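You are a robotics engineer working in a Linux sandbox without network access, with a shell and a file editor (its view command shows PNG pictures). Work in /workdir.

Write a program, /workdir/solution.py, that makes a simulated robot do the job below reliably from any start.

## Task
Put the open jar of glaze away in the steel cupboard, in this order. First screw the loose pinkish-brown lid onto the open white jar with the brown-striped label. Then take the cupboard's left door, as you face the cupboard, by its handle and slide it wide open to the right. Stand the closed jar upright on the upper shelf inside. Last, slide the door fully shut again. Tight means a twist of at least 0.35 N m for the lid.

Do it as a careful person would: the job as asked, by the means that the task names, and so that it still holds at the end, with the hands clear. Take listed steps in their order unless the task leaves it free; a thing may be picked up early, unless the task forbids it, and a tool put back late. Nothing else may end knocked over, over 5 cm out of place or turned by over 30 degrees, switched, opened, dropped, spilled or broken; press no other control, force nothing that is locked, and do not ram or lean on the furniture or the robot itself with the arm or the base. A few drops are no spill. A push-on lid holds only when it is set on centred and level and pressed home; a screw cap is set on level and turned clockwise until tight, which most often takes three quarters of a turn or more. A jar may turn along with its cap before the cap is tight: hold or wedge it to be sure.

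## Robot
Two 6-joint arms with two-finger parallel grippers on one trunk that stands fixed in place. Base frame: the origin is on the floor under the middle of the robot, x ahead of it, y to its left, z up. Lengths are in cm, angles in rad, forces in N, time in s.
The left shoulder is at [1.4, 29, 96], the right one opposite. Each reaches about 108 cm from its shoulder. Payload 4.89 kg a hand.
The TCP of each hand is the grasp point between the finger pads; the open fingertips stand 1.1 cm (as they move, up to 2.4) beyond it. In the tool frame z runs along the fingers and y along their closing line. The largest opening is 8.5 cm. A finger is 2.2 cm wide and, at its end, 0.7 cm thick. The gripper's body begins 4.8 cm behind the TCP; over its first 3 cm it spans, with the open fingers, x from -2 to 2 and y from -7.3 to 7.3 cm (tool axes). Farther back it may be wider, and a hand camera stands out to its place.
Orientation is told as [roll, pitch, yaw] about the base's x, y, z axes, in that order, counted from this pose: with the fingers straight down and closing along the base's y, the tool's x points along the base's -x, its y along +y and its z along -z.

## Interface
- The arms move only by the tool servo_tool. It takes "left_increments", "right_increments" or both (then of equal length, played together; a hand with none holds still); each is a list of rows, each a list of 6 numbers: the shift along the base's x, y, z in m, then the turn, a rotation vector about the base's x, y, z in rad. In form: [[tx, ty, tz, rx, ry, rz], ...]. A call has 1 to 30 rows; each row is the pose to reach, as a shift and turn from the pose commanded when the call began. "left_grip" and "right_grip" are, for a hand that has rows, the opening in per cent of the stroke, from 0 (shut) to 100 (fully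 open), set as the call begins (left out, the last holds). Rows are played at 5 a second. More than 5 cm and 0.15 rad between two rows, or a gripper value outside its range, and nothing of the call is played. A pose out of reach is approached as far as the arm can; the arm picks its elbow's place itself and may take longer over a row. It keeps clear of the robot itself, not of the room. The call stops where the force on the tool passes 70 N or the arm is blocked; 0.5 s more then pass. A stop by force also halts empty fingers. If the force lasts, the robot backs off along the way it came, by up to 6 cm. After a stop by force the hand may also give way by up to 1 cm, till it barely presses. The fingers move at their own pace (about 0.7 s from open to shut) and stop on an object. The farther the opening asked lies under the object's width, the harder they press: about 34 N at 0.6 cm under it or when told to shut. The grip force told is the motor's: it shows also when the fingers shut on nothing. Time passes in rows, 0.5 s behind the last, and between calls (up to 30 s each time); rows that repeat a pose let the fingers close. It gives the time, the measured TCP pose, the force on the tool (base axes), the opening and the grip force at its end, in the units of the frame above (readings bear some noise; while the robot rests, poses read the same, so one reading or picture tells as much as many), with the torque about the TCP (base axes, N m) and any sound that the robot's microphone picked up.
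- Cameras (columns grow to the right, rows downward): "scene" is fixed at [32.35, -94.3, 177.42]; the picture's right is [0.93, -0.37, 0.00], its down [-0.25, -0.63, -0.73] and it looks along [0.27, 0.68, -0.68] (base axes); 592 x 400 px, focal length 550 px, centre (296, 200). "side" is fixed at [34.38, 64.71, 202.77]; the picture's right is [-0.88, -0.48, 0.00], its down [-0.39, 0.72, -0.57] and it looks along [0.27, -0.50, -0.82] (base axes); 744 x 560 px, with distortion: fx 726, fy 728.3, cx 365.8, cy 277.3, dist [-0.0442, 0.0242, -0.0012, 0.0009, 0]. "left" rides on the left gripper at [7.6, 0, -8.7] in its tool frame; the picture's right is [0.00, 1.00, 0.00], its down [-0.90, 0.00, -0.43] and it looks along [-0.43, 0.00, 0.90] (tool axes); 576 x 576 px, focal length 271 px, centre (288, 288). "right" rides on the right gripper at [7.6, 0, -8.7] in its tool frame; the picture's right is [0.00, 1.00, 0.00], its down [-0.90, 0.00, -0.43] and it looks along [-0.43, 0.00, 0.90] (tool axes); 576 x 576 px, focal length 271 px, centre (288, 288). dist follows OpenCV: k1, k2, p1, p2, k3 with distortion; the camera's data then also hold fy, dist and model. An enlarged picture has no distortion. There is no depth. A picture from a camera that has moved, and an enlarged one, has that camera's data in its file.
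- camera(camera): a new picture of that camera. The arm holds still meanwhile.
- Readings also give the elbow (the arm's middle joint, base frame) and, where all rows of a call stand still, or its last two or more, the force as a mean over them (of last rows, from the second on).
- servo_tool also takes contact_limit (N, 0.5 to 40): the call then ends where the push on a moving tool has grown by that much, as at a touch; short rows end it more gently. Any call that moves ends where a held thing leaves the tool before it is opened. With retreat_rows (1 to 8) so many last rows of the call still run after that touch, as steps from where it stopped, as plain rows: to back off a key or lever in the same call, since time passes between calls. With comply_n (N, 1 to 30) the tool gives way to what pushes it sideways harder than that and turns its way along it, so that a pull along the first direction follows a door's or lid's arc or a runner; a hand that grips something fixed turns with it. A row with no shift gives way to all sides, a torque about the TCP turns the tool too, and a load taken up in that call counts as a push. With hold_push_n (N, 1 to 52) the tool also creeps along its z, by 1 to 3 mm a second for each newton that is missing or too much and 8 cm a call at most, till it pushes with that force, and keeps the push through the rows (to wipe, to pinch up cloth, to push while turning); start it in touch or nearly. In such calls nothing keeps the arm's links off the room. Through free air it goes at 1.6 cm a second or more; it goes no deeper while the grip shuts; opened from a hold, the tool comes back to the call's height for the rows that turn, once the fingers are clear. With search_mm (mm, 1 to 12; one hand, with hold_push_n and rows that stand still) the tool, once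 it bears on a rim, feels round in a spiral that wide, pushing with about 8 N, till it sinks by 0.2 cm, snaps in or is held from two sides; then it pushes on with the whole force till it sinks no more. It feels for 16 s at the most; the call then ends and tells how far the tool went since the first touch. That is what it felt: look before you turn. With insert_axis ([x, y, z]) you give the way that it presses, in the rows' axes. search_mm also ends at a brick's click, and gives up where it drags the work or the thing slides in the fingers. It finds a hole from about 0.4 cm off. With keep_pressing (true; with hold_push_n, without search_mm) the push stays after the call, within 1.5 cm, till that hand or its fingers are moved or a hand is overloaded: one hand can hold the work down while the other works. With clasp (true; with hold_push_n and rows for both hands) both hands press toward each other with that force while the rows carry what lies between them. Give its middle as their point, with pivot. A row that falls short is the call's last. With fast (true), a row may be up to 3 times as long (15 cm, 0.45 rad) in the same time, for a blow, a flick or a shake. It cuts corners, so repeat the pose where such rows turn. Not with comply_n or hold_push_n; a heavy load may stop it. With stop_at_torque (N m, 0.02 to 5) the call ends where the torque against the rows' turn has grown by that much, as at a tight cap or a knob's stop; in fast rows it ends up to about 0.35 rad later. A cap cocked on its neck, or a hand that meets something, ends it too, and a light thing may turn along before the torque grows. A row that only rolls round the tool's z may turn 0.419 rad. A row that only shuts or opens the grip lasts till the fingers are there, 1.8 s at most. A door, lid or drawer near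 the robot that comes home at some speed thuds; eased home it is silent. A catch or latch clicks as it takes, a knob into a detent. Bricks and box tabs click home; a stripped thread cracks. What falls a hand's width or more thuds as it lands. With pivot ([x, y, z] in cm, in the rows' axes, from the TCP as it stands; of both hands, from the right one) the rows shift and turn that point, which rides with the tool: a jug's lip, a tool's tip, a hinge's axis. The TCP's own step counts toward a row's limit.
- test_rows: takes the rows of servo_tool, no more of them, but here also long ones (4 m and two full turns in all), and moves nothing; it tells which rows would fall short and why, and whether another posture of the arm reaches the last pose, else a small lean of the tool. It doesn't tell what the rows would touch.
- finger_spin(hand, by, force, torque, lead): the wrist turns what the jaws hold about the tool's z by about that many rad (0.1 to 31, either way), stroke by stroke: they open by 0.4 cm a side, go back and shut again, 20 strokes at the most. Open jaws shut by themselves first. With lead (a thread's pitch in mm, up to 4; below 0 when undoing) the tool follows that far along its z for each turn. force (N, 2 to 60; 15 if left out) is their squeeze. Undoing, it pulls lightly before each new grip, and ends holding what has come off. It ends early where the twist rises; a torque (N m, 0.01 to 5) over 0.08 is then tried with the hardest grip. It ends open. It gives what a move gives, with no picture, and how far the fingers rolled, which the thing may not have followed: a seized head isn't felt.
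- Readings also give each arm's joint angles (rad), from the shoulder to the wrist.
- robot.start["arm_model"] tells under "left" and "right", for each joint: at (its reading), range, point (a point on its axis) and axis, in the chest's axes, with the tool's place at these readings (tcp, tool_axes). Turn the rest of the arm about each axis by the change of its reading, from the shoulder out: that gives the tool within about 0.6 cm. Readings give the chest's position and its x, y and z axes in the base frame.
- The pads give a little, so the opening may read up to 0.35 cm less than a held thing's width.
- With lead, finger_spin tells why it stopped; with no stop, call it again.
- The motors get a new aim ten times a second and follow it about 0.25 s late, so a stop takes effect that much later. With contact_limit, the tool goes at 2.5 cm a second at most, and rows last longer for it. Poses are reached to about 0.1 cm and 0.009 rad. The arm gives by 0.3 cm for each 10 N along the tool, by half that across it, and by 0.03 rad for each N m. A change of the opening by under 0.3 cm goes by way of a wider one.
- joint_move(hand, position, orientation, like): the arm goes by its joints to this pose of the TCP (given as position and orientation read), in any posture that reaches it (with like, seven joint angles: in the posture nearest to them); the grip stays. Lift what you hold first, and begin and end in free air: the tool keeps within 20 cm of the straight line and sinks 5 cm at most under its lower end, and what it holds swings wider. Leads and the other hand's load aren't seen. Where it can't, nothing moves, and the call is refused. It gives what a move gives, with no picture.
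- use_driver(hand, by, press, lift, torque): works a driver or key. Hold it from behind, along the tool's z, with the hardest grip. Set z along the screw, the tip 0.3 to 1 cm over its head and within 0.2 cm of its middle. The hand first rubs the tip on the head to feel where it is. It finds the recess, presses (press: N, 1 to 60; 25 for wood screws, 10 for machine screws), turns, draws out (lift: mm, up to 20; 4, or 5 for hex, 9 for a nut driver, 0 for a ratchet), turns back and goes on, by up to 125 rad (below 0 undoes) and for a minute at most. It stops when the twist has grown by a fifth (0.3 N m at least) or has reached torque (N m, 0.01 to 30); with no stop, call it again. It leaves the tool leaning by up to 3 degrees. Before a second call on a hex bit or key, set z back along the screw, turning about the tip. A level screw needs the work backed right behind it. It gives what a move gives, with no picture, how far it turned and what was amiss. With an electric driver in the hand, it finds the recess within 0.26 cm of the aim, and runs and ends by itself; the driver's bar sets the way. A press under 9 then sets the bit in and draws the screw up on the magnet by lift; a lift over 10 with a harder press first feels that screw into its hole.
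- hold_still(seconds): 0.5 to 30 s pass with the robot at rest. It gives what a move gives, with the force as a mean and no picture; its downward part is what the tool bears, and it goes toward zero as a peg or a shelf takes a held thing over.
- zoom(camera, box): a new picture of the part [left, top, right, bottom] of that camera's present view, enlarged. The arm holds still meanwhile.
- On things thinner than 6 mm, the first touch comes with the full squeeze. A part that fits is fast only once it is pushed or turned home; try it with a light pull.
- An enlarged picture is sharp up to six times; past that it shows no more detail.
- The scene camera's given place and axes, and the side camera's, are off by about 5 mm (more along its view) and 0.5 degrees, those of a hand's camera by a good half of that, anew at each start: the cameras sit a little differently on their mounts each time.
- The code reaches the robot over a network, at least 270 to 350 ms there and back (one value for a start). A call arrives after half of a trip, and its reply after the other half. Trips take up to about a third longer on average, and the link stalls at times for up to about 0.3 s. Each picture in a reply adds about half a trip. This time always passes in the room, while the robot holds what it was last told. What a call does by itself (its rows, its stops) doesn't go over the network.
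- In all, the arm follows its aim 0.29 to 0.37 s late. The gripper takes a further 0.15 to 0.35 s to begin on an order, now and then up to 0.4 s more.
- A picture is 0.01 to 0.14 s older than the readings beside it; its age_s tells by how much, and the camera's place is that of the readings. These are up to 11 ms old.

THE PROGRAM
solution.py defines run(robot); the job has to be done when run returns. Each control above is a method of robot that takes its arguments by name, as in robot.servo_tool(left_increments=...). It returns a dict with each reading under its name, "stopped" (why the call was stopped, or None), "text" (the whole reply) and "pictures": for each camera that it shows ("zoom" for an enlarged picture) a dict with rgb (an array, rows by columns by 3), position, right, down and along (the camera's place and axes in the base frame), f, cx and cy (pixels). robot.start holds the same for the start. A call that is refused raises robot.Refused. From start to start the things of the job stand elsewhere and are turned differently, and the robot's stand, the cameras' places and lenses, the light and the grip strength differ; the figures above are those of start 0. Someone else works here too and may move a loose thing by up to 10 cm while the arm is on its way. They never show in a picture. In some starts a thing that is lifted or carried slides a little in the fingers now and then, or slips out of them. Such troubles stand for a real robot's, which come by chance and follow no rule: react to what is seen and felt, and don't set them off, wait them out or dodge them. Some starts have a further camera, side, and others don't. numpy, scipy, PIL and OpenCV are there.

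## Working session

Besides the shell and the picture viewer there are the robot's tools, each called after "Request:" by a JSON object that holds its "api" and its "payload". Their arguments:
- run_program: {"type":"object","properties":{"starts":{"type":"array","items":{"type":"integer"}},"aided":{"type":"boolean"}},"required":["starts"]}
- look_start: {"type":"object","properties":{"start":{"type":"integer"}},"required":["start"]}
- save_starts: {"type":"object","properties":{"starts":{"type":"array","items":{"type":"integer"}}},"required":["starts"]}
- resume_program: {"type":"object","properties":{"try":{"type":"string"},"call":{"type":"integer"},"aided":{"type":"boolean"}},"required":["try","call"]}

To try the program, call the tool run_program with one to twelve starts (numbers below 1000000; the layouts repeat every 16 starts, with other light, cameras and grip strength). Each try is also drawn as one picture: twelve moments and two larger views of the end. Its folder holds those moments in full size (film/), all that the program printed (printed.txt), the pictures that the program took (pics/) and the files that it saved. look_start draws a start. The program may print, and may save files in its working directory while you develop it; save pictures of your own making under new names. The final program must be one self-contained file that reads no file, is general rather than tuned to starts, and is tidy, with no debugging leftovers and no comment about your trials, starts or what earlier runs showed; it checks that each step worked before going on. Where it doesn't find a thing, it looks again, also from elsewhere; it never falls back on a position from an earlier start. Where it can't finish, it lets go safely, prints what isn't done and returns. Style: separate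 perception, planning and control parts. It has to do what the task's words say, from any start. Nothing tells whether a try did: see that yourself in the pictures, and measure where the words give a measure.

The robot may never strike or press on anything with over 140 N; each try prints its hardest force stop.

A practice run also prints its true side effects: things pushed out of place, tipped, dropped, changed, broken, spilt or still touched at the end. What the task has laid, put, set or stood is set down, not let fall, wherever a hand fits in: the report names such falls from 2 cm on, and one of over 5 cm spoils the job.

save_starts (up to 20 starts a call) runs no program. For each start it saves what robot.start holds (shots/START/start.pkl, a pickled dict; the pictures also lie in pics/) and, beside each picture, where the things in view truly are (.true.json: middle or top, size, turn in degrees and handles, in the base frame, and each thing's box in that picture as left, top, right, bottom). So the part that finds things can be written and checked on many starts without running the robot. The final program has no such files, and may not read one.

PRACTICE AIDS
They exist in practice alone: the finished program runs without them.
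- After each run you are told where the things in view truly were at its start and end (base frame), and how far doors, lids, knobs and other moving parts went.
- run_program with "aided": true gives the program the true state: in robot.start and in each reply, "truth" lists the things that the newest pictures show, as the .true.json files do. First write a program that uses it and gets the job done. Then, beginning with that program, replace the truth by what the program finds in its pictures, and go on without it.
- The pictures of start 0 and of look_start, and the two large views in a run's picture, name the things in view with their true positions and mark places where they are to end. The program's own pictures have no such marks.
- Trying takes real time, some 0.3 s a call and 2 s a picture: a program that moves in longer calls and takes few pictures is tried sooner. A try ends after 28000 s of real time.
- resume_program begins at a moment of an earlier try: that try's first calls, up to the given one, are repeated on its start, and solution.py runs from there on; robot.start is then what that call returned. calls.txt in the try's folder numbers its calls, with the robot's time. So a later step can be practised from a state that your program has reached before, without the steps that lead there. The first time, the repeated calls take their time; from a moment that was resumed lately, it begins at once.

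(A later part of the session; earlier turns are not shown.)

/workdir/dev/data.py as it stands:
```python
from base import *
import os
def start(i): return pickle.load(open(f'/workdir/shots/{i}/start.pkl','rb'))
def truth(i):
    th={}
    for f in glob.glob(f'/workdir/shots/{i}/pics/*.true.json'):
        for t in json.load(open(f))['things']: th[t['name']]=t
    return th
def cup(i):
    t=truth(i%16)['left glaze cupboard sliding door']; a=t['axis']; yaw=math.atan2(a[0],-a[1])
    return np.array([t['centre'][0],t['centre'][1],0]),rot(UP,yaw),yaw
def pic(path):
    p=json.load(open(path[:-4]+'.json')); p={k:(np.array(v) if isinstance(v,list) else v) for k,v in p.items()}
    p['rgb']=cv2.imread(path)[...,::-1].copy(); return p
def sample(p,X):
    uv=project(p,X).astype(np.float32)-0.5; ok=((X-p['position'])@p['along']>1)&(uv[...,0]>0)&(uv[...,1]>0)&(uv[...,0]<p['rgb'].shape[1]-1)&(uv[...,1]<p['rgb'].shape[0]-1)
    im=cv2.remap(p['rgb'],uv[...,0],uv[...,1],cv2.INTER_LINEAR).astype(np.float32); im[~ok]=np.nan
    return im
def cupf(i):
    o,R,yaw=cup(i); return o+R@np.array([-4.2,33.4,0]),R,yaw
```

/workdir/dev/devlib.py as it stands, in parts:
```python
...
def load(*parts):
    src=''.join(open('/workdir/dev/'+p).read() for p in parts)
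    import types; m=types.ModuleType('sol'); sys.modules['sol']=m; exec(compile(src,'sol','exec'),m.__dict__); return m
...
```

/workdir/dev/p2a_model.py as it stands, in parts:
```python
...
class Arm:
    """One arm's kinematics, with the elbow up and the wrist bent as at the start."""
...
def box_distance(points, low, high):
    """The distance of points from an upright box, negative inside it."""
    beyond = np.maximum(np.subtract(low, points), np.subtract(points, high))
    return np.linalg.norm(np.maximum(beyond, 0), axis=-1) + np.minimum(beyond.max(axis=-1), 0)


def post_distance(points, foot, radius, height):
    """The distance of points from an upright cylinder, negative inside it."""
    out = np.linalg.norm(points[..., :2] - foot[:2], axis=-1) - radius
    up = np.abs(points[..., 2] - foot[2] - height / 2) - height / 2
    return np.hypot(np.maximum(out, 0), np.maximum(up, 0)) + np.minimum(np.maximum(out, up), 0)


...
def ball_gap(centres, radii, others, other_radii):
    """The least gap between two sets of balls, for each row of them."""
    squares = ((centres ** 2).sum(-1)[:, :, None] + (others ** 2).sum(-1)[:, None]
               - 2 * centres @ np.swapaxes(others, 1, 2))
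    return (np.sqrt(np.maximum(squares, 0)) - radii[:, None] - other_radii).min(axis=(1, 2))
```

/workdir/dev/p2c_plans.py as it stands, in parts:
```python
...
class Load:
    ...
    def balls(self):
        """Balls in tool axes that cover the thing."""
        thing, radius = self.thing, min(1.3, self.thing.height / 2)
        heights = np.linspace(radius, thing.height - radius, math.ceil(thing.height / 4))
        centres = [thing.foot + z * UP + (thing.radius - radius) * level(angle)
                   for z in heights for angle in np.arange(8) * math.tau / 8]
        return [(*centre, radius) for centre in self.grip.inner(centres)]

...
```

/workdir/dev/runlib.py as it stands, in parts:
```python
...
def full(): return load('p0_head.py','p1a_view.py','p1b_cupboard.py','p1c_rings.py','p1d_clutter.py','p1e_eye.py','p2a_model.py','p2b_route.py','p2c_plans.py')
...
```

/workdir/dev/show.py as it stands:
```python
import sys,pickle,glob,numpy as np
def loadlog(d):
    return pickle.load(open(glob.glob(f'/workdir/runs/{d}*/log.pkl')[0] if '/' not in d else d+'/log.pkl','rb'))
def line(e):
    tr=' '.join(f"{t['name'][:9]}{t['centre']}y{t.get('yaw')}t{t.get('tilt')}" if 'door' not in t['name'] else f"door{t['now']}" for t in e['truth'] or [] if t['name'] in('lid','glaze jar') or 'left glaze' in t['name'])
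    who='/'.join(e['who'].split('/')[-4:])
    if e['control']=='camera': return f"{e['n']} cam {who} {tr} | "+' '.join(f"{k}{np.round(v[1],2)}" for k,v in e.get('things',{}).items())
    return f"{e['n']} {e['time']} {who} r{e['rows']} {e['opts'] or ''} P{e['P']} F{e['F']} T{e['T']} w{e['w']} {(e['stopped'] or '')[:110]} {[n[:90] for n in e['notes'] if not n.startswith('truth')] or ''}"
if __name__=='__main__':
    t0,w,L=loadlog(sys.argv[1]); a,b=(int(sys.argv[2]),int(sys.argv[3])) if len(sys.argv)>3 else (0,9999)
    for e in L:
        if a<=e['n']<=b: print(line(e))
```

```bash
cd /workdir/dev && python3 show.py 016_start10 20 130 | grep -v "travel\|survey" | cut -c1-250
```

```text
20 cam close_jar/set_lid_on/_c glaze jar[78.0, -14.6, 95.6]y21.0t0 door0.0 lid[86.8, -32.1, 91.7]y-180.0t0 lid[97.1, -20.0, 100.9]y-90.0t0 | jar[ 77.96 -14.56  90.  ]
21 47.8 set_lid_on/_c/carry/servo r9  P[82.99, -32.77, 107.15] F[0.8, 0.4, -0.9] T[-0.01, 0.03, 0.02] w6.5  
22 cam close_jar/set_lid_on/_c glaze jar[78.0, -14.6, 95.6]y21.0t0 door0.0 lid[83.0, -32.8, 105.7]y-180.0t0 lid[97.1, -20.0, 100.9]y-90.0t0 | jar[ 77.96 -14.56  90.  ]
26 cam close_jar/set_lid_on/look_at glaze jar[78.0, -14.6, 95.6]y21.0t0 door0.0 lid[72.7, -14.4, 105.9]y163.0t1 lid[97.1, -20.0, 100.9]y-90.0t0 | jar[ 77.96 -14.56  90.  ]
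27 66.2 close_jar/set_lid_on/servo r5  P[78.03, -14.72, 105.12] F[-0.3, 0.2, -0.6] T[0.0, -0.05, 0.04] w6.5  
28 68.1 set_lid_on/set_down/feel/servo r5 {'contact_limit': 3.0} P[77.83, -14.63, 103.5] F[1.0, 0.5, -0.5] T[0.04, 0.0, -0.01] w6.5 stopped in row 5 (right hand): the force on the tool changed by as much as was asked; the commanded pose now l 
29 71.4 close_jar/set_lid_on/search_down/servo r5 {'hold_push_n': 8.0, 'search_mm': 6.0, 'insert_axis': [0, 0, -1]} P[77.9, -14.62, 102.71] F[-0.5, -0.5, 1.6] T[-0.05, 0.06, 0.01] w6.5 stopped in row 5 (right hand): it sank and bears again, or is hel
30 73.8 recover/back_off/servo r7  P[75.93, -14.5, 110.43] F[0.6, -0.1, -0.7] T[0.03, -0.01, 0.01] w6.5  
42 cam close_jar/set_lid_on/look_at glaze jar[77.5, -14.5, 95.6]y21.0t0 door0.0 lid[72.1, -14.4, 105.7]y163.0t1 lid[97.1, -20.0, 100.9]y-90.0t0 | jar[ 77.52 -14.56  90.  ]
43 106.4 close_jar/set_lid_on/servo r5  P[77.41, -14.6, 105.16] F[0.2, 0.2, 0.0] T[0.01, -0.02, 0.02] w6.5  
44 108.4 set_lid_on/set_down/feel/servo r5 {'contact_limit': 3.0} P[77.45, -14.59, 103.47] F[0.4, -0.7, 0.6] T[0.01, 0.0, 0.0] w6.5 stopped in row 5 (right hand): the force on the tool changed by as much as was asked; the commanded pose now l 
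45 126.5 close_jar/set_lid_on/search_down/servo r5 {'hold_push_n': 8.0, 'search_mm': 6.0, 'insert_axis': [0, 0, -1]} P[77.93, -14.91, 102.71] F[-1.5, 3.6, 7.5] T[0.18, -0.03, 0.05] w6.5  ['the right tool went since the first touch: [0.42, -0.34, 0.01
46 129.5 set_lid_on/release/set_opening/servo r6 {'right_grip': 92.35294117647058} P[77.92, -14.89, 102.71] F[-0.3, -0.7, 0.0] T[0.02, 0.02, -0.04] w7.85  
47 131.3 close_jar/set_lid_on/servo r4  P[76.23, -14.79, 107.16] F[0.5, 0.3, -0.3] T[-0.01, -0.04, -0.03] w7.85  
49 cam close_jar/screw_lid_down/approach/look_at glaze jar[77.7, -14.7, 95.6]y24.0t0 door0.0 lid[77.7, -14.7, 101.2]y164.0t0 lid[97.1, -20.0, 100.9]y-90.0t0 | jar[ 77.56 -14.62  90.  ]
50 137.7 screw_lid_down/approach/feel/servo r10 {'contact_limit': 5.0} P[77.7, -14.64, 102.43] F[-0.7, -0.7, 0.2] T[-0.01, -0.01, 0.0] w7.85  
51 140.7 screw_lid_down/grip/set_opening/servo r6 {'right_grip': 0.0} P[77.7, -14.64, 102.47] F[0.1, 0.3, 1.3] T[0.01, 0.01, -0.04] w6.45  
52 145.9 close_jar/screw_lid_down/twist/servo r30 {'stop_at_torque': 0.14, 'hold_push_n': 24.0} P[77.82, -14.6, 100.8] F[0.8, 0.7, 0.8] T[0.01, -0.05, -0.02] w6.45 stopped in row 19 (right hand): the torque grew by the amount asked; the commanded pos
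53 148.0 close_jar/screw_lid_down/servo r6 {'hold_push_n': 2.0} P[77.82, -14.6, 100.8] F[0.1, 0.0, 2.5] T[0.0, 0.01, -0.02] w6.45  
54 150.6 screw_lid_down/release/set_opening/servo r6 {'right_grip': 92.35294117647058} P[77.8, -14.6, 100.71] F[0.5, 0.4, -0.8] T[0.0, 0.02, -0.02] w7.88  
55 152.1 close_jar/screw_lid_down/servo r3  P[77.8, -14.38, 104.72] F[-0.2, -0.2, 0.1] T[-0.01, 0.01, -0.02] w7.88  
56 cam close_jar/tighten_lid/look_at glaze jar[77.8, -14.6, 95.6]y0.0t0 door0.0 lid[77.8, -14.6, 101.0]y-7.0t0 lid[97.1, -20.0, 100.9]y-90.0t0 | jar[ 77.78 -14.74  90.  ]
57 154.6 close_jar/tighten_lid/servo r2 {'right_grip': 47.05882352941176} P[77.77, -14.67, 105.48] F[0.5, 0.0, 0.4] T[-0.01, -0.02, -0.02] w4.0  
58 158.2 close_jar/tighten_lid/feel/servo r16 {'contact_limit': 4.0} P[77.66, -14.73, 104.03] F[-0.5, 0.0, 1.1] T[-0.03, -0.01, 0.03] w4.0 stopped in row 14 (right hand): the force on the tool changed by as much as was asked; the commanded pose now  
59 160.9 close_jar/tighten_lid/press/servo r9  P[77.68, -14.77, 103.83] F[-6.1, -1.1, 39.7] T[0.04, 0.3, 0.03] w4.61  
60 162.7 close_jar/tighten_lid/press/servo r4  P[77.68, -14.79, 103.73] F[-5.8, -2.2, 50.9] T[0.08, 0.37, 0.01] w4.96  
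61 164.2 close_jar/tighten_lid/press/servo r3  P[77.7, -14.72, 101.69] F[-0.9, -0.9, 21.1] T[-0.05, 0.03, -0.03] w8.79  
62 166.6 close_jar/tighten_lid/press/servo r7  P[77.72, -14.67, 101.58] F[-5.7, -1.1, 46.7] T[0.06, 0.13, 0.01] w8.85  
63 168.1 close_jar/tighten_lid/press/servo r3  P[77.71, -14.67, 101.57] F[-2.3, -0.2, 55.5] T[0.03, 0.19, 0.01] w8.85  
64 169.5 close_jar/tighten_lid/press/servo r2  P[77.72, -14.66, 101.56] F[-3.8, -2.7, 60.0] T[0.07, 0.17, -0.01] w8.85  
65 171.5 close_jar/tighten_lid/twist/servo r5 {'stop_at_torque': 1.0} P[77.72, -14.65, 101.54] F[-5.6, 0.0, 60.2] T[-0.03, 0.08, -0.01] w8.85  
66 173.5 close_jar/tighten_lid/twist/servo r5 {'stop_at_torque': 1.0} P[77.7, -14.64, 101.53] F[-4.9, 0.0, 58.7] T[-0.23, 0.17, 0.09] w8.85  
67 175.4 close_jar/tighten_lid/twist/servo r5 {'stop_at_torque': 1.0} P[77.53, -15.08, 101.02] F[-13.7, -11.7, 52.9] T[-0.27, 0.12, -0.07] w8.82  
68 177.4 close_jar/tighten_lid/twist/servo r5 {'stop_at_torque': 1.0} P[77.59, -14.87, 99.83] F[-6.3, -3.5, 29.7] T[0.04, -0.19, 0.11] w8.82  
69 180.6 close_jar/tighten_lid/servo r16  P[77.79, -14.56, 104.19] F[0.2, -0.4, 0.5] T[-0.01, -0.01, 0.01] w4.0 stopped in row 13 (right hand): the held thing left the tool; the commanded pose is now the measured one 
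70 182.4 close_jar/tighten_lid/servo r4  P[77.74, -14.65, 108.39] F[-0.4, -0.1, 0.2] T[-0.02, 0.01, 0.01] w4.0  
71 184.9 recover/release/set_opening/servo r6 {'right_grip': 92.35294117647058} P[77.75, -14.65, 108.39] F[0.1, -0.8, 0.0] T[0.0, -0.03, 0.05] w7.91  
72 186.3 recover/back_off/servo r2  P[77.75, -14.65, 108.39] F[-1.1, -0.4, -0.9] T[0.01, -0.03, 0.02] w7.91  
85 cam close_jar/screw_lid_down/approach/look_at glaze jar[78.7, -13.6, 95.6]y0.0t0 door0.0 lid[78.7, -13.6, 101.0]y-49.0t0 lid[97.1, -20.0, 100.9]y-90.0t0 | jar[ 78.51 -13.5   90.  ]
86 219.7 screw_lid_down/approach/feel/servo r10 {'contact_limit': 5.0} P[78.78, -13.62, 102.23] F[-0.7, 0.6, 0.8] T[0.0, 0.0, -0.03] w7.88  
87 222.3 screw_lid_down/grip/set_opening/servo r6 {'right_grip': 0.0} P[78.78, -13.63, 102.25] F[0.6, -0.8, 0.6] T[0.0, 0.01, 0.0] w6.35  
88 225.5 close_jar/screw_lid_down/twist/servo r30 {'stop_at_torque': 0.14, 'hold_push_n': 24.0} P[78.86, -13.63, 101.89] F[1.2, 0.4, 1.0] T[0.06, -0.04, -0.01] w6.35 stopped in row 10 (right hand): the torque grew by the amount asked; the commanded p
89 227.6 close_jar/screw_lid_down/servo r6 {'hold_push_n': 2.0} P[78.86, -13.62, 101.89] F[1.4, 0.6, 2.6] T[0.03, 0.02, 0.0] w6.35  
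90 230.2 screw_lid_down/release/set_opening/servo r6 {'right_grip': 92.35294117647058} P[78.86, -13.64, 101.8] F[-0.7, -0.2, -0.1] T[0.0, 0.0, 0.01] w7.91  
91 231.8 close_jar/screw_lid_down/servo r3  P[78.8, -13.69, 105.76] F[0.1, -0.8, 0.5] T[0.04, -0.01, -0.02] w7.91  
92 cam close_jar/tighten_lid/look_at glaze jar[78.8, -13.6, 95.6]y-1.0t0 door0.0 lid[78.8, -13.6, 100.9]y-107.0t0 lid[97.1, -20.0, 100.9]y-90.0t0 | jar[ 78.79 -13.62  90.  ]
93 233.6 close_jar/tighten_lid/servo r2 {'right_grip': 47.05882352941176} P[78.93, -13.67, 105.46] F[0.0, 0.7, 0.9] T[0.01, -0.02, 0.01] w3.99  
94 237.4 close_jar/tighten_lid/feel/servo r16 {'contact_limit': 4.0} P[78.87, -13.61, 103.92] F[-1.1, -0.5, 0.8] T[0.03, 0.0, -0.02] w3.99 stopped in row 15 (right hand): the force on the tool changed by as much as was asked; the commanded pose now  
95 240.2 close_jar/tighten_lid/press/servo r9  P[78.79, -13.66, 103.72] F[-3.0, -2.6, 38.6] T[-0.05, 0.16, 0.0] w4.65  
96 241.9 close_jar/tighten_lid/press/servo r4  P[78.85, -13.64, 103.02] F[-5.0, -0.9, 38.2] T[-0.09, 0.16, 0.02] w6.52  
97 243.7 close_jar/tighten_lid/press/servo r4  P[78.84, -13.66, 101.47] F[-3.7, -1.7, 29.8] T[-0.04, 0.13, 0.03] w8.81  
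98 245.8 close_jar/tighten_lid/press/servo r6  P[78.8, -13.7, 101.4] F[-5.8, -4.2, 49.6] T[-0.12, 0.27, -0.01] w8.81  
99 247.4 close_jar/tighten_lid/press/servo r3  P[78.77, -13.72, 101.36] F[-9.7, -2.3, 57.4] T[-0.16, 0.33, -0.05] w8.81  
100 248.7 close_jar/tighten_lid/press/servo r2  P[78.77, -13.73, 101.35] F[-8.9, -3.6, 58.2] T[-0.16, 0.33, -0.01] w8.81  
101 250.7 close_jar/tighten_lid/twist/servo r5 {'stop_at_torque': 1.0} P[78.7, -13.62, 101.09] F[-11.6, -3.0, 55.3] T[-0.12, 0.2, 0.25] w8.81  
102 252.6 close_jar/tighten_lid/twist/servo r5 {'stop_at_torque': 1.0} P[78.69, -13.51, 100.0] F[-12.6, -0.6, 32.8] T[0.03, -0.15, 0.02] w8.81  
103 254.6 close_jar/tighten_lid/twist/servo r5 {'stop_at_torque': 1.0} P[79.05, -13.43, 99.78] F[0.9, 2.7, 30.3] T[-0.13, -0.18, 0.18] w8.81  
104 256.6 close_jar/tighten_lid/twist/servo r5 {'stop_at_torque': 1.0} P[79.1, -13.55, 99.75] F[3.2, 1.8, 28.9] T[-0.12, -0.14, 0.23] w8.81  
105 258.7 close_jar/tighten_lid/servo r16  P[78.91, -13.68, 101.38] F[2.6, -1.0, 5.6] T[-0.08, -0.1, 0.04] w6.83 stopped in row 7 (right hand): the held thing left the tool; the commanded pose is now the measured one 
106 261.7 close_jar/tighten_lid/servo r7  P[78.76, -13.71, 108.05] F[0.2, -0.2, -1.1] T[-0.02, 0.0, 0.01] w3.97  
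107 264.4 recover/release/set_opening/servo r6 {'right_grip': 92.35294117647058} P[78.76, -13.71, 108.05] F[-0.5, -0.6, -0.2] T[-0.01, 0.02, -0.03] w7.88  
108 265.8 recover/back_off/servo r2  P[78.76, -13.71, 108.05] F[-0.8, -0.4, 1.0] T[-0.02, -0.01, 0.01] w7.88  
121 cam close_jar/screw_lid_down/approach/look_at glaze jar[80.4, -13.9, 95.6]y-46.0t0 door0.0 lid[80.4, -13.9, 100.9]y-158.0t0 lid[97.1, -20.0, 100.9]y-90.0t0 | jar[ 80.32 -14.21  90.  ]
122 302.4 screw_lid_down/approach/feel/servo r10 {'contact_limit': 5.0} P[80.5, -13.93, 102.26] F[0.4, -0.6, 0.0] T[0.02, -0.03, -0.02] w7.87  
123 305.0 screw_lid_down/grip/set_opening/servo r6 {'right_grip': 0.0} P[80.48, -13.94, 102.26] F[0.6, -0.2, -1.1] T[0.0, -0.01, 0.01] w6.41  
124 306.7 close_jar/screw_lid_down/twist/servo r30 {'stop_at_torque': 0.14, 'hold_push_n': 24.0} P[80.54, -13.88, 102.0] F[0.6, 1.6, -0.1] T[0.06, -0.01, 0.02] w6.34 stopped in row 5 (right hand): the torque grew by the amount asked; the commanded po
125 308.9 close_jar/screw_lid_down/servo r6 {'hold_push_n': 2.0} P[80.52, -13.9, 102.0] F[0.5, 0.2, 2.0] T[-0.05, 0.04, -0.05] w6.34  
126 311.4 screw_lid_down/release/set_opening/servo r6 {'right_grip': 92.35294117647058} P[80.54, -13.91, 101.89] F[-0.3, 0.1, 0.3] T[0.0, -0.02, -0.03] w7.9  
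127 313.0 close_jar/screw_lid_down/servo r3  P[80.63, -13.91, 106.0] F[0.3, 0.2, -0.4] T[-0.01, 0.0, -0.03] w7.9  
128 cam close_jar/tighten_lid/look_at glaze jar[80.4, -13.9, 95.6]y-45.0t0 door0.0 lid[80.4, -13.9, 100.9]y-157.0t0 lid[97.1, -20.0, 100.9]y-90.0t0 | jar[ 80.51 -13.97  90.  ]
129 316.6 close_jar/tighten_lid/servo r11 {'right_grip': 47.05882352941176} P[80.4, -13.92, 105.4] F[-0.6, -0.6, -0.2] T[-0.01, -0.01, 0.01] w3.98  
130 320.0 close_jar/tighten_lid/feel/servo r15 {'contact_limit': 4.0} P[80.63, -13.94, 103.9] F[-0.4, 0.2, 1.2] T[-0.01, 0.01, -0.02] w3.98 stopped in row 13 (right hand): the force on the tool changed by as much as was asked; the commanded pose now 
```

```bash
cd /workdir/dev && cat > twists.py <<'E'
from show import *
import os
for d in sorted(sum([glob.glob(f'/workdir/runs/{p}*') for p in sys.argv[1:]],[])):
    if not os.path.exists(d+'/log.pkl'): continue
    t0,w,L=loadlog(d); print(d.split('/')[-1],'grip',max(e['g'] for e in L)); o=[]
    for e in L:
        who=e['who']
        if 'screw_lid_down/grip' in who: z=e['P'][2]
        if 'screw_lid_down/twist' in who: print('   stroke',e['n'],'sank',round(z-e['P'][2],2),(e['stopped'] or '')[:18],'g',e['g'])
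        if 'tighten_lid/feel' in who: o=[f"   touch {e['P'][2]}"]
        if 'tighten_lid/press' in who: o.append(f"p{e['F'][2]:.0f}/w{e['w']}")
        if 'tighten_lid/twist' in who: o.append(f"T{e['T'][2]}/F{e['F'][2]:.0f}/w{e['w']}")
        if who.endswith('tighten_lid/servo') and o: print(' '.join(o)); o=[]
        if e['control']=='camera' and 'look_at' in who and e['truth']:
            j=[t for t in e['truth'] if t['name']=='glaze jar']; l=[t for t in e['truth'] if t['name']=='lid' and j and np.linalg.norm(np.subtract(t['centre'],j[0]['centre'])[:2])<1]
            if l:
                rel=(l[0]['yaw']-j[0]['yaw'])%360
                if 'screw_lid' in who or 'tighten' in who or '/approach/' in who: print('      ',e['n'],who.split('/')[-2],'jar',j[0]['yaw'],'rel',rel,'z',l[0]['centre'][2])
E
python3 twists.py 015_ 016_
```

```text
015_start0 grip 34.3
       63 approach jar 157.0 rel 21.0 z 101.2
   stroke 66 sank 0.31 stopped in row 28  g 33.2
       70 tighten_lid jar 146.0 rel 133.0 z 100.9
   touch 103.93 p39/w4.2 p54/w4.33 p57/w4.37 p62/w4.43 T0.32/F60/w4.43 T0.56/F60/w4.54
       92 approach jar 147.0 rel 120.0 z 100.9
       94 approach jar 147.0 rel 120.0 z 100.9
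015_start2 grip 28.4
       52 approach jar 62.0 rel 135.0 z 101.2
   stroke 55 sank 0.51 stopped in row 28  g 27.5
       59 tighten_lid jar 54.0 rel 243.0 z 100.9
   touch 103.91 p41/w4.1 p53/w4.42 p56/w4.49 p59/w4.59 T0.25/F60/w4.57 T0.23/F60/w4.42 T0.45/F60/w4.5
       83 approach jar 49.0 rel 231.0 z 100.9
       85 approach jar 49.0 rel 231.0 z 100.9
015_start5 grip 32.6
       33 approach jar -13.0 rel 176.0 z 101.2
   stroke 36 sank 0.32 stopped in row 27  g 31.8
       40 tighten_lid jar -13.0 rel 284.0 z 100.9
   touch 103.92 p41/w4.33 p56/w4.5 p58/w4.55 T0.45/F58/w4.55
       60 approach jar -11.0 rel 275.0 z 100.9
       62 approach jar -11.0 rel 275.0 z 100.9
016_start1 grip 25.3
       33 approach jar -5.0 rel 184.0 z 101.2
   stroke 36 sank 0.35 stopped in row 27  g 25.1
       40 tighten_lid jar -1.0 rel 291.0 z 100.9
   touch 103.91 p38/w4.24 p54/w4.55 p59/w4.46 T0.37/F55/w4.68 T0.27/F57/w4.53 T0.46/F57/w4.53
       62 approach jar -9.0 rel 283.0 z 100.9
       64 approach jar -9.0 rel 283.0 z 100.9
016_start10 grip 22.4
       49 approach jar 24.0 rel 140.0 z 101.2
   stroke 52 sank 1.67 stopped in row 19  g 21.5
       56 tighten_lid jar 0.0 rel 353.0 z 101.0
   touch 104.03 p40/w4.61 p51/w4.96 p21/w8.79 p47/w8.85 p56/w8.85 p60/w8.85 T-0.01/F60/w8.85 T0.09/F59/w8.85 T-0.07/F53/w8.82 T0.11/F30/w8.82
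       85 approach jar 0.0 rel 311.0 z 101.0
   stroke 88 sank 0.36 stopped in row 10  g 21.5
       92 tighten_lid jar -1.0 rel 254.0 z 100.9
   touch 103.92 p39/w4.65 p38/w6.52 p30/w8.81 p50/w8.81 p57/w8.81 p58/w8.81 T0.25/F55/w8.81 T0.02/F33/w8.81 T0.18/F30/w8.81 T0.23/F29/w8.81
       121 approach jar -46.0 rel 248.0 z 100.9
   stroke 124 sank 0.26 stopped in row 5 ( g 20.5
       128 tighten_lid jar -45.0 rel 248.0 z 100.9
   touch 103.9 p38/w4.58 p48/w5.62 p23/w8.8 p49/w8.8 p55/w8.8 p58/w8.8 T0.19/F30/w8.8 T0.26/F27/w8.8 T0.23/F26/w8.8 T0.23/F25/w8.8
       157 approach jar -84.0 rel 248.0 z 100.9
   stroke 160 sank 0.31 stopped in row 5 ( g 22.0
       164 tighten_lid jar -84.0 rel 248.0 z 100.9
   touch 103.92 p39/w4.59 p50/w5.0 p22/w8.82 p48/w8.83 p54/w8.83 p59/w8.83 T0.23/F53/w8.8 T0.08/F38/w8.8 T0.24/F30/w8.8 T0.29/F31/w8.8
016_start11 grip 23.4
       59 approach jar 51.0 rel 128.0 z 101.2
   stroke 62 sank 1.61 stopped in row 22  g 22.8
       66 tighten_lid jar 23.0 rel 316.0 z 101.0
   touch 103.97 p47/w4.48 p16/w8.81 p48/w8.81 p56/w8.81 p60/w8.81 T0.05/F57/w8.81 T0.02/F56/w8.81 T0.01/F51/w8.81 T0.04/F50/w8.81
       93 approach jar 32.0 rel 272.0 z 101.0
   stroke 96 sank 0.35 stopped in row 7 ( g 22.5
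       100 tighten_lid jar 32.0 rel 242.0 z 100.9
   touch 103.9 p45/w4.84 p15/w8.79 p49/w8.79 p57/w8.79 p59/w8.79 T0.23/F55/w8.79 T0.04/F42/w8.79 T0.16/F27/w8.79 T0.19/F26/w8.79
       127 approach jar -14.0 rel 234.0 z 100.9
   stroke 130 sank 0.06 stopped in row 5 ( g 22.6
       134 tighten_lid jar -15.0 rel 233.0 z 100.9
   touch 103.89 p45/w4.49 p16/w8.8 p45/w8.8 p54/w8.8 p30/w8.8 p39/w8.8 T0.36/F39/w8.8 T0.36/F37/w8.8 T0.33/F36/w8.8 T0.39/F36/w8.8
016_start12 grip 29.5
       49 approach jar 88.0 rel 92.0 z 101.2
   stroke 52 sank 0.38 stopped in row 28  g 28.8
       56 tighten_lid jar 78.0 rel 204.0 z 100.9
   touch 103.92 p41/w4.3 p55/w4.56 p58/w4.56 T0.47/F56/w4.62
       76 approach jar 83.0 rel 193.0 z 100.9
       78 approach jar 83.0 rel 193.0 z 100.9
016_start13 grip 39.5
       32 approach jar 168.0 rel 13.0 z 101.2
   stroke 35 sank 0.29 stopped in row 27  g 38.3
       39 tighten_lid jar 173.0 rel 119.0 z 100.9
   touch 103.91 p42/w4.16 p53/w4.26 p59/w4.24 T0.35/F58/w4.32 T0.55/F59/w4.32
       60 approach jar 171.0 rel 109.0 z 100.9
       62 approach jar 171.0 rel 109.0 z 100.9
016_start14 grip 32.5
       51 approach jar -97.0 rel 293.0 z 101.2
   stroke 54 sank 0.34 stopped in row 28  g 32.0
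       58 tighten_lid jar -106.0 rel 46.0 z 100.9
   touch 103.91 p42/w4.41 p52/w4.58 p58/w4.67 p58/w4.67 p63/w4.73 p61/w4.73 T0.43/F60/w4.73 T0.48/F57/w4.67
       82 approach jar -105.0 rel 32.0 z 100.9
       84 approach jar -105.0 rel 32.0 z 100.9
016_start15 grip 29.2
       33 approach jar -87.0 rel 270.0 z 101.2
   stroke 36 sank 0.29 stopped in row 28  g 28.4
       40 tighten_lid jar -92.0 rel 19.0 z 100.9
   touch 103.91 p42/w4.18 p53/w4.39 p56/w4.49 p59/w4.52 T0.34/F58/w4.52 T0.32/F59/w4.48 T0.3/F59/w4.51 T0.36/F58/w4.51
       67 approach jar -101.0 rel 8.0 z 100.9
   stroke 70 sank 0.02 stopped in row 5 ( g 28.8
       74 tighten_lid jar -102.0 rel 8.0 z 100.9
   touch 103.91 p40/w4.3 p52/w4.46 p58/w4.56 T0.44/F57/w4.61 T0.28/F55/w4.61 T0.47/F55/w4.44
       96 approach jar -119.0 rel 8.0 z 100.9
       98 approach jar -119.0 rel 8.0 z 100.9
016_start3 grip 33.1
       117 approach jar 102.0 rel 68.0 z 101.2
   stroke 120 sank 0.33 stopped in row 28  g 32.2
       124 tighten_lid jar 93.0 rel 179.0 z 100.9
   touch 103.91 p40/w4.33 p53/w4.34 p57/w4.44 p61/w4.47 T0.41/F59/w4.42 T0.46/F59/w4.5
       146 approach jar 94.0 rel 167.0 z 100.9
       148 approach jar 94.0 rel 167.0 z 100.9
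016_start4 grip 26.3
       32 approach jar 40.0 rel 157.0 z 101.2
   stroke 35 sank 0.41 stopped in row 28  g 25.0
       39 tighten_lid jar 29.0 rel 266.0 z 100.9
   touch 103.92 p40/w4.24 p52/w4.44 p59/w4.44 T0.1/F58/w4.31 T0.49/F55/w4.52
       60 approach jar 27.0 rel 255.0 z 100.9
       62 approach jar 27.0 rel 255.0 z 100.9
016_start6 grip 34.4
       33 approach jar -3.0 rel 166.0 z 101.2
   stroke 36 sank 0.27 stopped in row 27  g 33.4
       40 tighten_lid jar -8.0 rel 276.0 z 100.9
   touch 103.92 p40/w4.3 p55/w4.32 p57/w4.35 p60/w4.35 T0.42/F57/w4.44 T0.45/F59/w4.65
       62 approach jar -6.0 rel 263.0 z 100.9
       64 approach jar -6.0 rel 263.0 z 100.9
016_start8 grip 34.3
       63 approach jar -2.0 rel 186.0 z 101.2
   stroke 66 sank 0.33 stopped in row 27  g 33.4
       70 tighten_lid jar -1.0 rel 296.0 z 100.9
   touch 103.92 p40/w4.41 p53/w4.43 p57/w4.45 p59/w4.45 T0.34/F61/w4.53 T0.43/F59/w4.66 T0.47/F58/w4.66
       93 approach jar -6.0 rel 284.0 z 100.9
       95 approach jar -6.0 rel 284.0 z 100.9
       115 approach jar -13.0 rel 284.0 z 100.9
       117 approach jar -13.0 rel 284.0 z 100.9
016_start9 grip 28.3
       55 approach jar -165.0 rel 346.0 z 101.2
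   stroke 58 sank 0.35 stopped in row 28  g 27.6
       62 tighten_lid jar 170.0 rel 97.0 z 100.9
   touch 103.94 p41/w4.38 p52/w4.65 p58/w4.74 T0.23/F57/w4.75 T0.43/F56/w4.7 T0.41/F55/w4.7 T0.44/F55/w4.6
       88 approach jar 162.0 rel 84.0 z 100.9
   stroke 91 sank 0.03 stopped in row 5 ( g 27.6
       95 tighten_lid jar 160.0 rel 84.0 z 100.9
   touch 103.88 p40/w4.58 p51/w4.77 p58/w4.86 T0.39/F60/w4.72 T0.37/F55/w4.75 T0.43/F54/w4.75 T0.4/F56/w4.74
       121 approach jar 127.0 rel 83.0 z 100.9
   stroke 124 sank 0.0 stopped in row 5 ( g 27.5
       128 tighten_lid jar 126.0 rel 83.0 z 100.9
   touch 103.92 p40/w4.44 p54/w4.71 p57/w4.49 p58/w4.78 T0.28/F56/w4.78 T0.35/F54/w4.74 T0.19/F57/w4.74 T0.36/F55/w4.72
       165 approach jar 102.0 rel 83.0 z 100.9
   stroke 168 sank 0.02 stopped in row 5 ( g 27.9
       172 tighten_lid jar 99.0 rel 83.0 z 100.9
   touch 103.89 p38/w4.42 p53/w4.65 p58/w4.81 p58/w4.81 p60/w4.81 T0.35/F61/w4.74 T0.41/F57/w4.87 T0.53/F57/w4.87
       196 approach jar 80.0 rel 83.0 z 100.9
       198 approach jar 80.0 rel 83.0 z 100.9
```

```bash
cd /workdir/dev && python3 show.py 016_start8 93 122 | grep -v "travel" | cut -c1-260; for s in 3 8 11; do echo; python3 show.py 016_start$s | grep "set_lid_on/look_at\|set_lid_on/set_down\|search_down" | cut -c1-420 | sed 's/lid\[[0-9., -]*100.9\]y-90.0t0//; s/the force on the tool.*//; s/the commanded pose is now the measured one//'; done; python3 - <<'E'
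from data import *
import numpy as np,math
for i in range(16):
    o,R,yaw=cupf(i); j=np.array(truth(i)['glaze jar']['centre']); print(i,o.round(1),round(yaw,2),'jar',j[:2],((j-o)@R)[:2].round(1))
E
```

```text
93 cam move_jar/take/approach/look_at glaze jar[80.0, -19.9, 95.6]y-6.0t0 door44.0 lid[80.0, -19.9, 100.9]y-82.0t0 lid[104.3, -20.0, 100.9]y-90.0t0 | jar[ 80.34 -19.91  90.  ]
94 226.7 move_jar/take/approach/servo r7  P[72.76, -18.1, 100.25] F[0.4, 0.1, -0.4] T[0.03, -0.02, 0.0] w8.49  
95 cam move_jar/take/approach/look_at glaze jar[80.0, -19.9, 95.6]y-6.0t0 door44.0 lid[80.0, -19.9, 100.9]y-82.0t0 lid[104.3, -20.0, 100.9]y-90.0t0 | jar[ 79.66 -19.93  90.  ]
96 231.9 take/approach/feel/servo r18 {'contact_limit': 5.0} P[79.34, -19.72, 96.87] F[-0.2, 0.5, -0.4] T[0.0, -0.01, 0.02] w8.49  
97 234.5 take/grip/set_opening/servo r6 {'right_grip': 0.0} P[79.34, -19.73, 96.88] F[0.5, -0.6, 0.0] T[0.03, -0.02, 0.0] w7.38  
98 cam shelve_jar/move_jar/_c glaze jar[80.0, -19.9, 95.6]y-5.0t0 door44.0 lid[80.0, -19.9, 100.9]y-82.0t0 lid[104.3, -20.0, 100.9]y-90.0t0 | 
99 236.6 move_jar/_c/carry/servo r3  P[79.4, -19.7, 100.06] F[0.0, 0.3, -3.2] T[0.01, 0.02, -0.01] w7.38  
100 cam shelve_jar/move_jar/_c glaze jar[80.1, -19.9, 98.8]y-5.0t0 door44.0 lid[80.1, -19.9, 104.1]y-82.0t0 lid[104.3, -20.0, 100.9]y-90.0t0 | 
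101 239.6 move_jar/_c/carry/servo r8  P[68.56, -16.68, 100.03] F[0.4, 0.2, -0.3] T[0.01, 0.01, -0.02] w0.0 stopped in row 8 (right hand): the held thing left the tool; the commanded pose is now the measured one 
102 242.8 recover/release/set_opening/servo r6 {'right_grip': 100.0} P[68.56, -16.65, 100.07] F[0.9, 0.6, -0.6] T[0.01, 0.03, 0.01] w8.48  
103 244.2 recover/back_off/servo r2  P[68.56, -16.65, 100.06] F[0.5, 0.4, -0.1] T[0.02, 0.01, -0.01] w8.48  
106 cam shelve_jar/survey glaze jar[77.3, -19.2, 95.6]y-13.0t0 door44.0 lid[77.3, -19.2, 100.9]y-89.0t0 lid[104.3, -20.0, 100.9]y-90.0t0 | 
107 255.1 shelve_jar/survey/servo r5  P[71.77, -10.17, 129.01] F[0.1, -0.7, -0.6] T[0.01, -0.03, 0.03] w8.48  
108 cam shelve_jar/survey glaze jar[77.3, -19.2, 95.6]y-13.0t0 door44.0 lid[77.3, -19.2, 100.9]y-89.0t0 lid[104.3, -20.0, 100.9]y-90.0t0 | 
109 257.9 shelve_jar/survey/servo r6  P[70.96, 3.99, 126.93] F[-0.1, -0.1, 0.4] T[0.0, -0.03, 0.03] w8.48  
110 cam shelve_jar/survey glaze jar[77.3, -19.2, 95.6]y-13.0t0 door44.0 lid[77.3, -19.2, 100.9]y-89.0t0 | 
111 260.6 shelve_jar/survey/servo r6  P[78.76, -7.12, 119.87] F[0.0, -0.2, 0.1] T[-0.01, 0.0, -0.05] w8.48  
112 cam shelve_jar/survey glaze jar[77.3, -19.2, 95.6]y-13.0t0 door44.0 lid[77.3, -19.2, 100.9]y-89.0t0 lid[104.3, -20.0, 100.9]y-90.0t0 | 
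115 cam move_jar/take/approach/look_at glaze jar[77.3, -19.2, 95.6]y-13.0t0 door44.0 lid[77.3, -19.2, 100.9]y-89.0t0 lid[104.3, -20.0, 100.9]y-90.0t0 | jar[ 77.17 -19.02  90.  ]
116 278.6 move_jar/take/approach/servo r7  P[70.04, -17.04, 100.22] F[0.6, -0.4, 0.2] T[0.0, -0.03, 0.02] w8.48  
117 cam move_jar/take/approach/look_at glaze jar[77.3, -19.2, 95.6]y-13.0t0 door44.0 lid[77.3, -19.2, 100.9]y-89.0t0 lid[104.3, -20.0, 100.9]y-90.0t0 | jar[ 76.98 -19.16  90.  ]
118 283.8 take/approach/feel/servo r18 {'contact_limit': 5.0} P[76.68, -19.02, 97.04] F[-0.1, 0.6, 0.2] T[0.01, 0.04, 0.02] w8.48  
119 286.4 take/grip/set_opening/servo r6 {'right_grip': 0.0} P[76.68, -19.0, 97.04] F[-0.1, 0.0, -1.2] T[0.02, -0.01, -0.03] w7.52  
120 cam shelve_jar/move_jar/_c glaze jar[77.3, -19.2, 95.6]y-13.0t0 door44.0 lid[77.3, -19.2, 100.9]y-89.0t0 lid[104.3, -20.0, 100.9]y-90.0t0 | 
121 288.6 move_jar/_c/carry/servo r3  P[76.63, -19.04, 99.9] F[-1.0, 0.6, -4.9] T[0.01, 0.03, -0.01] w7.52  
122 cam shelve_jar/move_jar/_c glaze jar[77.3, -19.2, 98.5]y-13.0t0 door44.0 lid[77.3, -19.2, 103.8]y-89.0t0 lid[104.3, -20.0, 100.9]y-90.0t0 | 

43 cam close_jar/set_lid_on/look_at glaze jar[86.0, -34.0, 95.6]y101.0t0 door0.0 lid[80.4, -35.4, 105.9]y176.0t1  | jar[ 85.95 -34.04  90.  ]
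45 103.0 set_lid_on/set_down/feel/servo r5 {'contact_limit': 3.0} P[85.85, -34.01, 103.39] F[0.7, -0.4, 0.4] T[0.04, -0.01, 0.0] w6.44 stopped in row 5 (right hand): 
46 120.7 close_jar/set_lid_on/search_down/servo r5 {'hold_push_n': 8.0, 'search_mm': 6.0, 'insert_axis': [0, 0, -1]} P[86.09, -34.44, 103.31] F[-0.8, 2.3, 6.9] T[0.1, -0.05, -0.02] w6.44  ['the right tool went since the first touch: [0.24, -0.44, -0.05]']
59 cam close_jar/set_lid_on/look_at glaze jar[86.2, -34.4, 95.6]y101.0t0 door0.0 lid[80.9, -35.8, 105.6]y176.0t2  | jar[ 86.08 -34.36  90.  ]
61 157.7 set_lid_on/set_down/feel/servo r6 {'contact_limit': 3.0} P[86.08, -34.34, 103.37] F[0.1, 0.9, 1.0] T[0.0, 0.0, 0.02] w6.44 stopped in row 6 (right hand): 
62 175.4 close_jar/set_lid_on/search_down/servo r5 {'hold_push_n': 8.0, 'search_mm': 6.0, 'insert_axis': [0, 0, -1]} P[86.06, -35.1, 103.29] F[-1.1, 2.9, 6.4] T[0.18, -0.05, 0.04] w6.44  ['the right tool went since the first touch: [0.03, -0.75, -0.02]']
75 cam close_jar/set_lid_on/look_at glaze jar[86.1, -35.2, 95.6]y102.0t0 door0.0 lid[80.2, -36.7, 105.9]y176.0t3  | jar[ 85.93 -35.04  90.  ]
77 212.6 set_lid_on/set_down/feel/servo r5 {'contact_limit': 3.0} P[86.0, -35.21, 103.31] F[0.1, 0.1, 1.2] T[0.01, -0.04, 0.0] w6.44  
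78 214.2 set_lid_on/set_down/feel/servo r19 {'contact_limit': 3.0} P[85.99, -35.21, 103.31] F[0.0, 0.1, 1.9] T[0.05, -0.03, 0.01] w6.44 stopped in row 3 (right hand): 
79 232.1 close_jar/set_lid_on/search_down/servo r5 {'hold_push_n': 8.0, 'search_mm': 6.0, 'insert_axis': [0, 0, -1]} P[86.45, -34.99, 102.6] F[0.9, -0.7, 0.9] T[0.04, 0.06, 0.0] w6.4 stopped in row 5 (right hand): it sank and bears again, or is held from two sides; the commanded pose is now t ['the right tool went since the first touch: [0.42, 0.26, -0.68]']
92 cam close_jar/set_lid_on/look_at glaze jar[86.1, -35.1, 95.6]y101.0t0 door0.0 lid[80.6, -36.8, 106.1]y175.0t4  | jar[ 86.12 -35.08  90.  ]
94 269.5 set_lid_on/set_down/feel/servo r6 {'contact_limit': 3.0} P[86.04, -35.13, 103.25] F[0.6, -0.4, 0.6] T[0.01, 0.01, -0.03] w6.4  
95 271.2 set_lid_on/set_down/feel/servo r18 {'contact_limit': 3.0} P[86.02, -35.13, 103.23] F[0.2, 0.9, 1.6] T[0.03, 0.0, 0.01] w6.4 stopped in row 4 (right hand): 
96 284.8 close_jar/set_lid_on/search_down/servo r5 {'hold_push_n': 8.0, 'search_mm': 6.0, 'insert_axis': [0, 0, -1]} P[86.21, -35.44, 102.55] F[0.2, 0.2, -0.7] T[-0.02, 0.1, 0.02] w6.4 stopped in row 5 (right hand): it sank and bears again, or is held from two sides; the commanded pose is now t ['the right tool went since the first touch: [0.22, -0.36, -0.66]']
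109 cam close_jar/set_lid_on/look_at glaze jar[86.1, -34.8, 95.6]y97.0t0 door0.0 lid[80.7, -35.8, 106.2]y168.0t15  | jar[ 86.   -34.74  90.  ]
111 321.8 set_lid_on/set_down/feel/servo r5 {'contact_limit': 3.0} P[86.03, -34.89, 103.93] F[0.5, -0.5, 0.2] T[-0.02, 0.0, 0.01] w6.32 stopped in row 5 (right hand): 
112 340.2 close_jar/set_lid_on/search_down/servo r5 {'hold_push_n': 8.0, 'search_mm': 6.0, 'insert_axis': [0, 0, -1]} P[86.4, -35.31, 102.8] F[-1.7, 3.0, 8.9] T[0.11, 0.27, -0.06] w6.32  ['the right tool went since the first touch: [0.39, -0.43, 0.05]']

40 cam close_jar/set_lid_on/look_at glaze jar[81.0, -20.0, 95.6]y-3.0t0 door0.0 lid[76.0, -18.8, 105.8]y-180.0t1  | jar[ 80.88 -20.05  90.  ]
42 86.5 set_lid_on/set_down/feel/servo r5 {'contact_limit': 3.0} P[80.84, -19.94, 103.52] F[-0.1, 0.2, 0.1] T[0.0, 0.06, -0.02] w6.49 stopped in row 5 (right hand): 
43 89.5 close_jar/set_lid_on/search_down/servo r5 {'hold_push_n': 8.0, 'search_mm': 6.0, 'insert_axis': [0, 0, -1]} P[80.77, -19.91, 102.7] F[-1.0, -0.4, 1.0] T[-0.02, 0.0, 0.03] w6.42 stopped in row 5 (right hand): it sank and bears again, or is held from two sides; the commanded pose is now t ['the right tool went since the first touch: [-0.09, 0.03, -0.75]']
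56 cam close_jar/set_lid_on/look_at glaze jar[80.3, -19.8, 95.6]y-3.0t0 door0.0 lid[75.3, -18.4, 105.8]y-177.0t1  | jar[ 80.36 -19.73  90.  ]
58 126.7 set_lid_on/set_down/feel/servo r6 {'contact_limit': 3.0} P[80.23, -19.69, 103.15] F[0.0, 0.0, -0.3] T[-0.02, 0.0, 0.0] w6.45  
59 128.7 set_lid_on/set_down/feel/servo r18 {'contact_limit': 3.0} P[80.26, -19.78, 102.7] F[-0.7, 0.7, 0.2] T[-0.04, -0.02, 0.0] w6.45 stopped in row 6 (right hand): 

23 cam close_jar/set_lid_on/look_at glaze jar[65.1, -29.4, 95.6]y49.0t0 door0.0 lid[62.3, -32.2, 105.5]y180.0t0  | jar[ 65.09 -29.34  90.  ]
25 54.9 set_lid_on/set_down/feel/servo r6 {'contact_limit': 3.0} P[65.02, -29.28, 103.51] F[-0.2, 0.5, 0.1] T[0.03, 0.03, 0.02] w6.47 stopped in row 6 (right hand): 
26 68.2 close_jar/set_lid_on/search_down/servo r5 {'hold_push_n': 8.0, 'search_mm': 6.0, 'insert_axis': [0, 0, -1]} P[64.86, -29.77, 102.67] F[-1.0, 0.1, 0.6] T[-0.04, -0.02, -0.04] w6.42 stopped in row 5 (right hand): it sank and bears again, or is held from two sides; the commanded pose is now t ['the right tool went since the first touch: [-0.18, -0.49, -0.83]']
37 cam close_jar/set_lid_on/look_at glaze jar[64.6, -29.7, 95.6]y51.0t0 door0.0 lid[61.6, -32.4, 105.6]y179.0t1  | jar[ 64.5  -29.66  90.  ]
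39 101.3 set_lid_on/set_down/feel/servo r5 {'contact_limit': 3.0} P[64.54, -29.54, 103.5] F[-0.7, -0.1, 1.0] T[-0.03, -0.01, 0.0] w6.42 stopped in row 5 (right hand): 
40 104.8 close_jar/set_lid_on/search_down/servo r5 {'hold_push_n': 8.0, 'search_mm': 6.0, 'insert_axis': [0, 0, -1]} P[64.43, -29.73, 102.65] F[-1.4, -1.1, 0.1] T[0.0, -0.02, 0.02] w6.42 stopped in row 5 (right hand): it sank and bears again, or is held from two sides; the commanded pose is now t ['the right tool went since the first touch: [-0.11, -0.15, -0.79]']
51 cam close_jar/set_lid_on/look_at glaze jar[64.8, -29.9, 95.6]y51.0t0 door0.0 lid[61.8, -32.7, 105.7]y179.0t0  | jar[ 64.79 -29.88  90.  ]
53 138.0 set_lid_on/set_down/feel/servo r5 {'contact_limit': 3.0} P[64.8, -30.04, 103.15] F[-0.8, 0.5, -0.3] T[0.01, 0.01, 0.02] w6.42  
54 139.8 set_lid_on/set_down/feel/servo r19 {'contact_limit': 3.0} P[64.79, -30.08, 102.69] F[0.2, 0.2, 0.5] T[0.04, 0.03, 0.02] w6.42 stopped in row 5 (right hand): 
0 [70. 30.  0.] 0.0 jar [ 86.5 -14.9] [ 16.5 -44.9]
1 [80. 25.  0.] 0.0 jar [ 84.9 -26.4] [  4.9 -51.4]
2 [21.2 98.9  0. ] 0.79 jar [63.7 88.6] [ 22.7 -37.4]
3 [80. 20.  0.] 0.0 jar [ 99.  -26.6] [ 19.  -46.6]
4 [75. 25.  0.] 0.0 jar [ 80.6 -18.3] [  5.6 -43.3]
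5 [70. 30.  0.] 0.0 jar [ 74. -16.] [  4. -46.]
6 [70. 25.  0.] 0.0 jar [78.  -8.1] [  8.  -33.1]
7 [55. 25.  0.] 0.0 jar [ 82.9 -25.8] [ 27.9 -50.8]
8 [75. 25.  0.] 0.0 jar [ 85.6 -17.9] [ 10.6 -42.9]
9 [70. 25.  0.] 0.0 jar [ 85.  -13.3] [ 15.  -38.3]
10 [70. 25.  0.] 0.0 jar [ 78.  -14.6] [  8.  -39.6]
11 [60. 30.  0.] 0.0 jar [ 65.1 -29.4] [  5.1 -59.4]
12 [55. 25.  0.] 0.0 jar [89.1 -5.1] [ 34.1 -30.1]
13 [75. 30.  0.] 0.0 jar [ 78.  -24.6] [  3.  -54.6]
14 [60. 20.  0.] 0.0 jar [ 85.8 -19.3] [ 25.8 -39.3]
15 [75. 20.  0.] 0.0 jar [ 80.4 -12.8] [  5.4 -32.8]
```

```bash
cd /workdir/dev && cat > t28.py <<'E'
from runlib import *
import re
m=full()
st,parked,out=pickle.load(open('/workdir/runs/018_start12/probe.pkl','rb')); arm=m.Arm('right',st)
def feats(q):
    c,r=arm.balls(q,8.5); F={}
    G={'upper':slice(0,11),'fore':slice(11,21),'w1':slice(21,26),'w2':slice(26,30),'w3':slice(30,35),'body':slice(35,36),'cam':slice(36,38),'plug':slice(38,39),'fing':slice(39,None)}
    for a in ('w1','w2','w3','body','cam','plug','fing'):
        for b in ('upper','fore'):
            if b=='fore' and a in('w1','w2'): continue
            F[a+'-'+b]=m.ball_gap(c[:,G[a]],r[G[a]],c[:,G[b]],r[G[b]])
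    for a in ('cam','plug','fing'): F[a+'-w1']=m.ball_gap(c[:,G[a]],r[G[a]],c[:,G['w1']],r[G['w1']])
    F['stand']=(m.box_distance(c,(-13,-57,73),(17,57,80))-r).min(1)
    F['post']=(np.minimum(m.post_distance(c,(0,0,0),8,80),m.post_distance(c,(-8,0,0),4,150))-r).min(1)
    F['base']=(m.post_distance(c[:,21:],arm.base-16*m.UP,7,24)-r[21:]).min(1)
    F['parked']=m.ball_gap(c,r,*parked)
    return F
ok=[];bad=[];why={}
for line,t in out:
    k=re.search(r'\(row (\d+): ([^;]*);',t)
    if not k:
        if 'every' in t: ok+=list(line)
        else: print(t)
        continue
    n=int(k[1])-1; why[k[2]]=why.get(k[2],0)+1; ok+=list(line[:max(n-2,0)])
    if 'body' in k[2]: bad.append(line[n])
if __name__=='__main__':
  print(why,len(ok),len(bad)); Fo,Fb=feats(np.array(ok)),feats(np.array(bad))
  names=list(Fo); B=np.array([Fb[n] for n in names]); w=B.argmin(0)
  for i,n in enumerate(names): print(f'{n:12s} ok low',np.sort(Fo[n])[[0,3,10,30]].round(1),'bad',(w==i).sum(),np.percentile(B[i,w==i],[5,50,75,90,97,100]).round(1) if (w==i).any() else '')
E
python3 t28.py
```

```text
{"the arm would meet the robot's body": 489, 'the arm would meet the other arm': 66, "the arm can't take that pose from this posture": 4, 'joint 6 at its end (1 is at the shoulder)': 10, 'joint 3 at its end (1 is at the shoulder)': 1} 16697 489
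w1-upper     ok low [ 8.   8.8  9.9 11.1] bad 0 
w2-upper     ok low [5.9 6.9 7.9 9.2] bad 0 
w3-upper     ok low [ 6.2  7.6  9.2 11.6] bad 0 
w3-fore      ok low [-1.3 -0.3  0.8  2. ] bad 19 [0.7 1.5 3.3 5.4 7.  7.4]
body-upper   ok low [ 5.9  8.2 10.8 13.2] bad 0 
body-fore    ok low [-0.1  1.1  2.3  3.1] bad 0 
cam-upper    ok low [ 4.8  7.5 10.1 12.2] bad 2 [2.7 4.5 5.5 6.1 6.4 6.5]
cam-fore     ok low [-3.9 -2.3 -2.  -0.9] bad 17 [-2.   0.   0.8  1.7  1.7  1.8]
plug-upper   ok low [ 7.2 10.8 13.4 16.1] bad 0 
plug-fore    ok low [-1.5  0.   1.2  2.4] bad 3 [1.6 1.8 1.8 1.8 1.9 1.9]
fing-upper   ok low [1.4 2.2 4.6 7.7] bad 16 [1.4 4.7 5.9 6.6 6.7 6.8]
fing-fore    ok low [2.6 3.1 3.8 4.2] bad 0 
cam-w1       ok low [-2.9 -2.7 -1.9 -0.8] bad 6 [-1.9 -0.6  1.   2.   2.3  2.4]
plug-w1      ok low [0.3 0.9 1.7 2.8] bad 0 
fing-w1      ok low [2.4 2.8 3.2 3.8] bad 14 [1.5 1.9 2.4 3.2 3.4 3.5]
stand        ok low [-1.2 -0.5  0.2  0.8] bad 383 [-3.4 -1.4 -0.6  0.2  3.4  7.3]
post         ok low [0.8 1.3 1.9 3.8] bad 10 [-2.6 -1.4 -0.1  1.   3.2  4.2]
base         ok low [2.1 4.  4.6 6. ] bad 18 [-0.3  0.9  2.4  3.9  4.7  5. ]
parked       ok low [3.1 4.2 5.5 7. ] bad 1 [-1.3 -1.3 -1.3 -1.3 -1.3 -1.3]
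```

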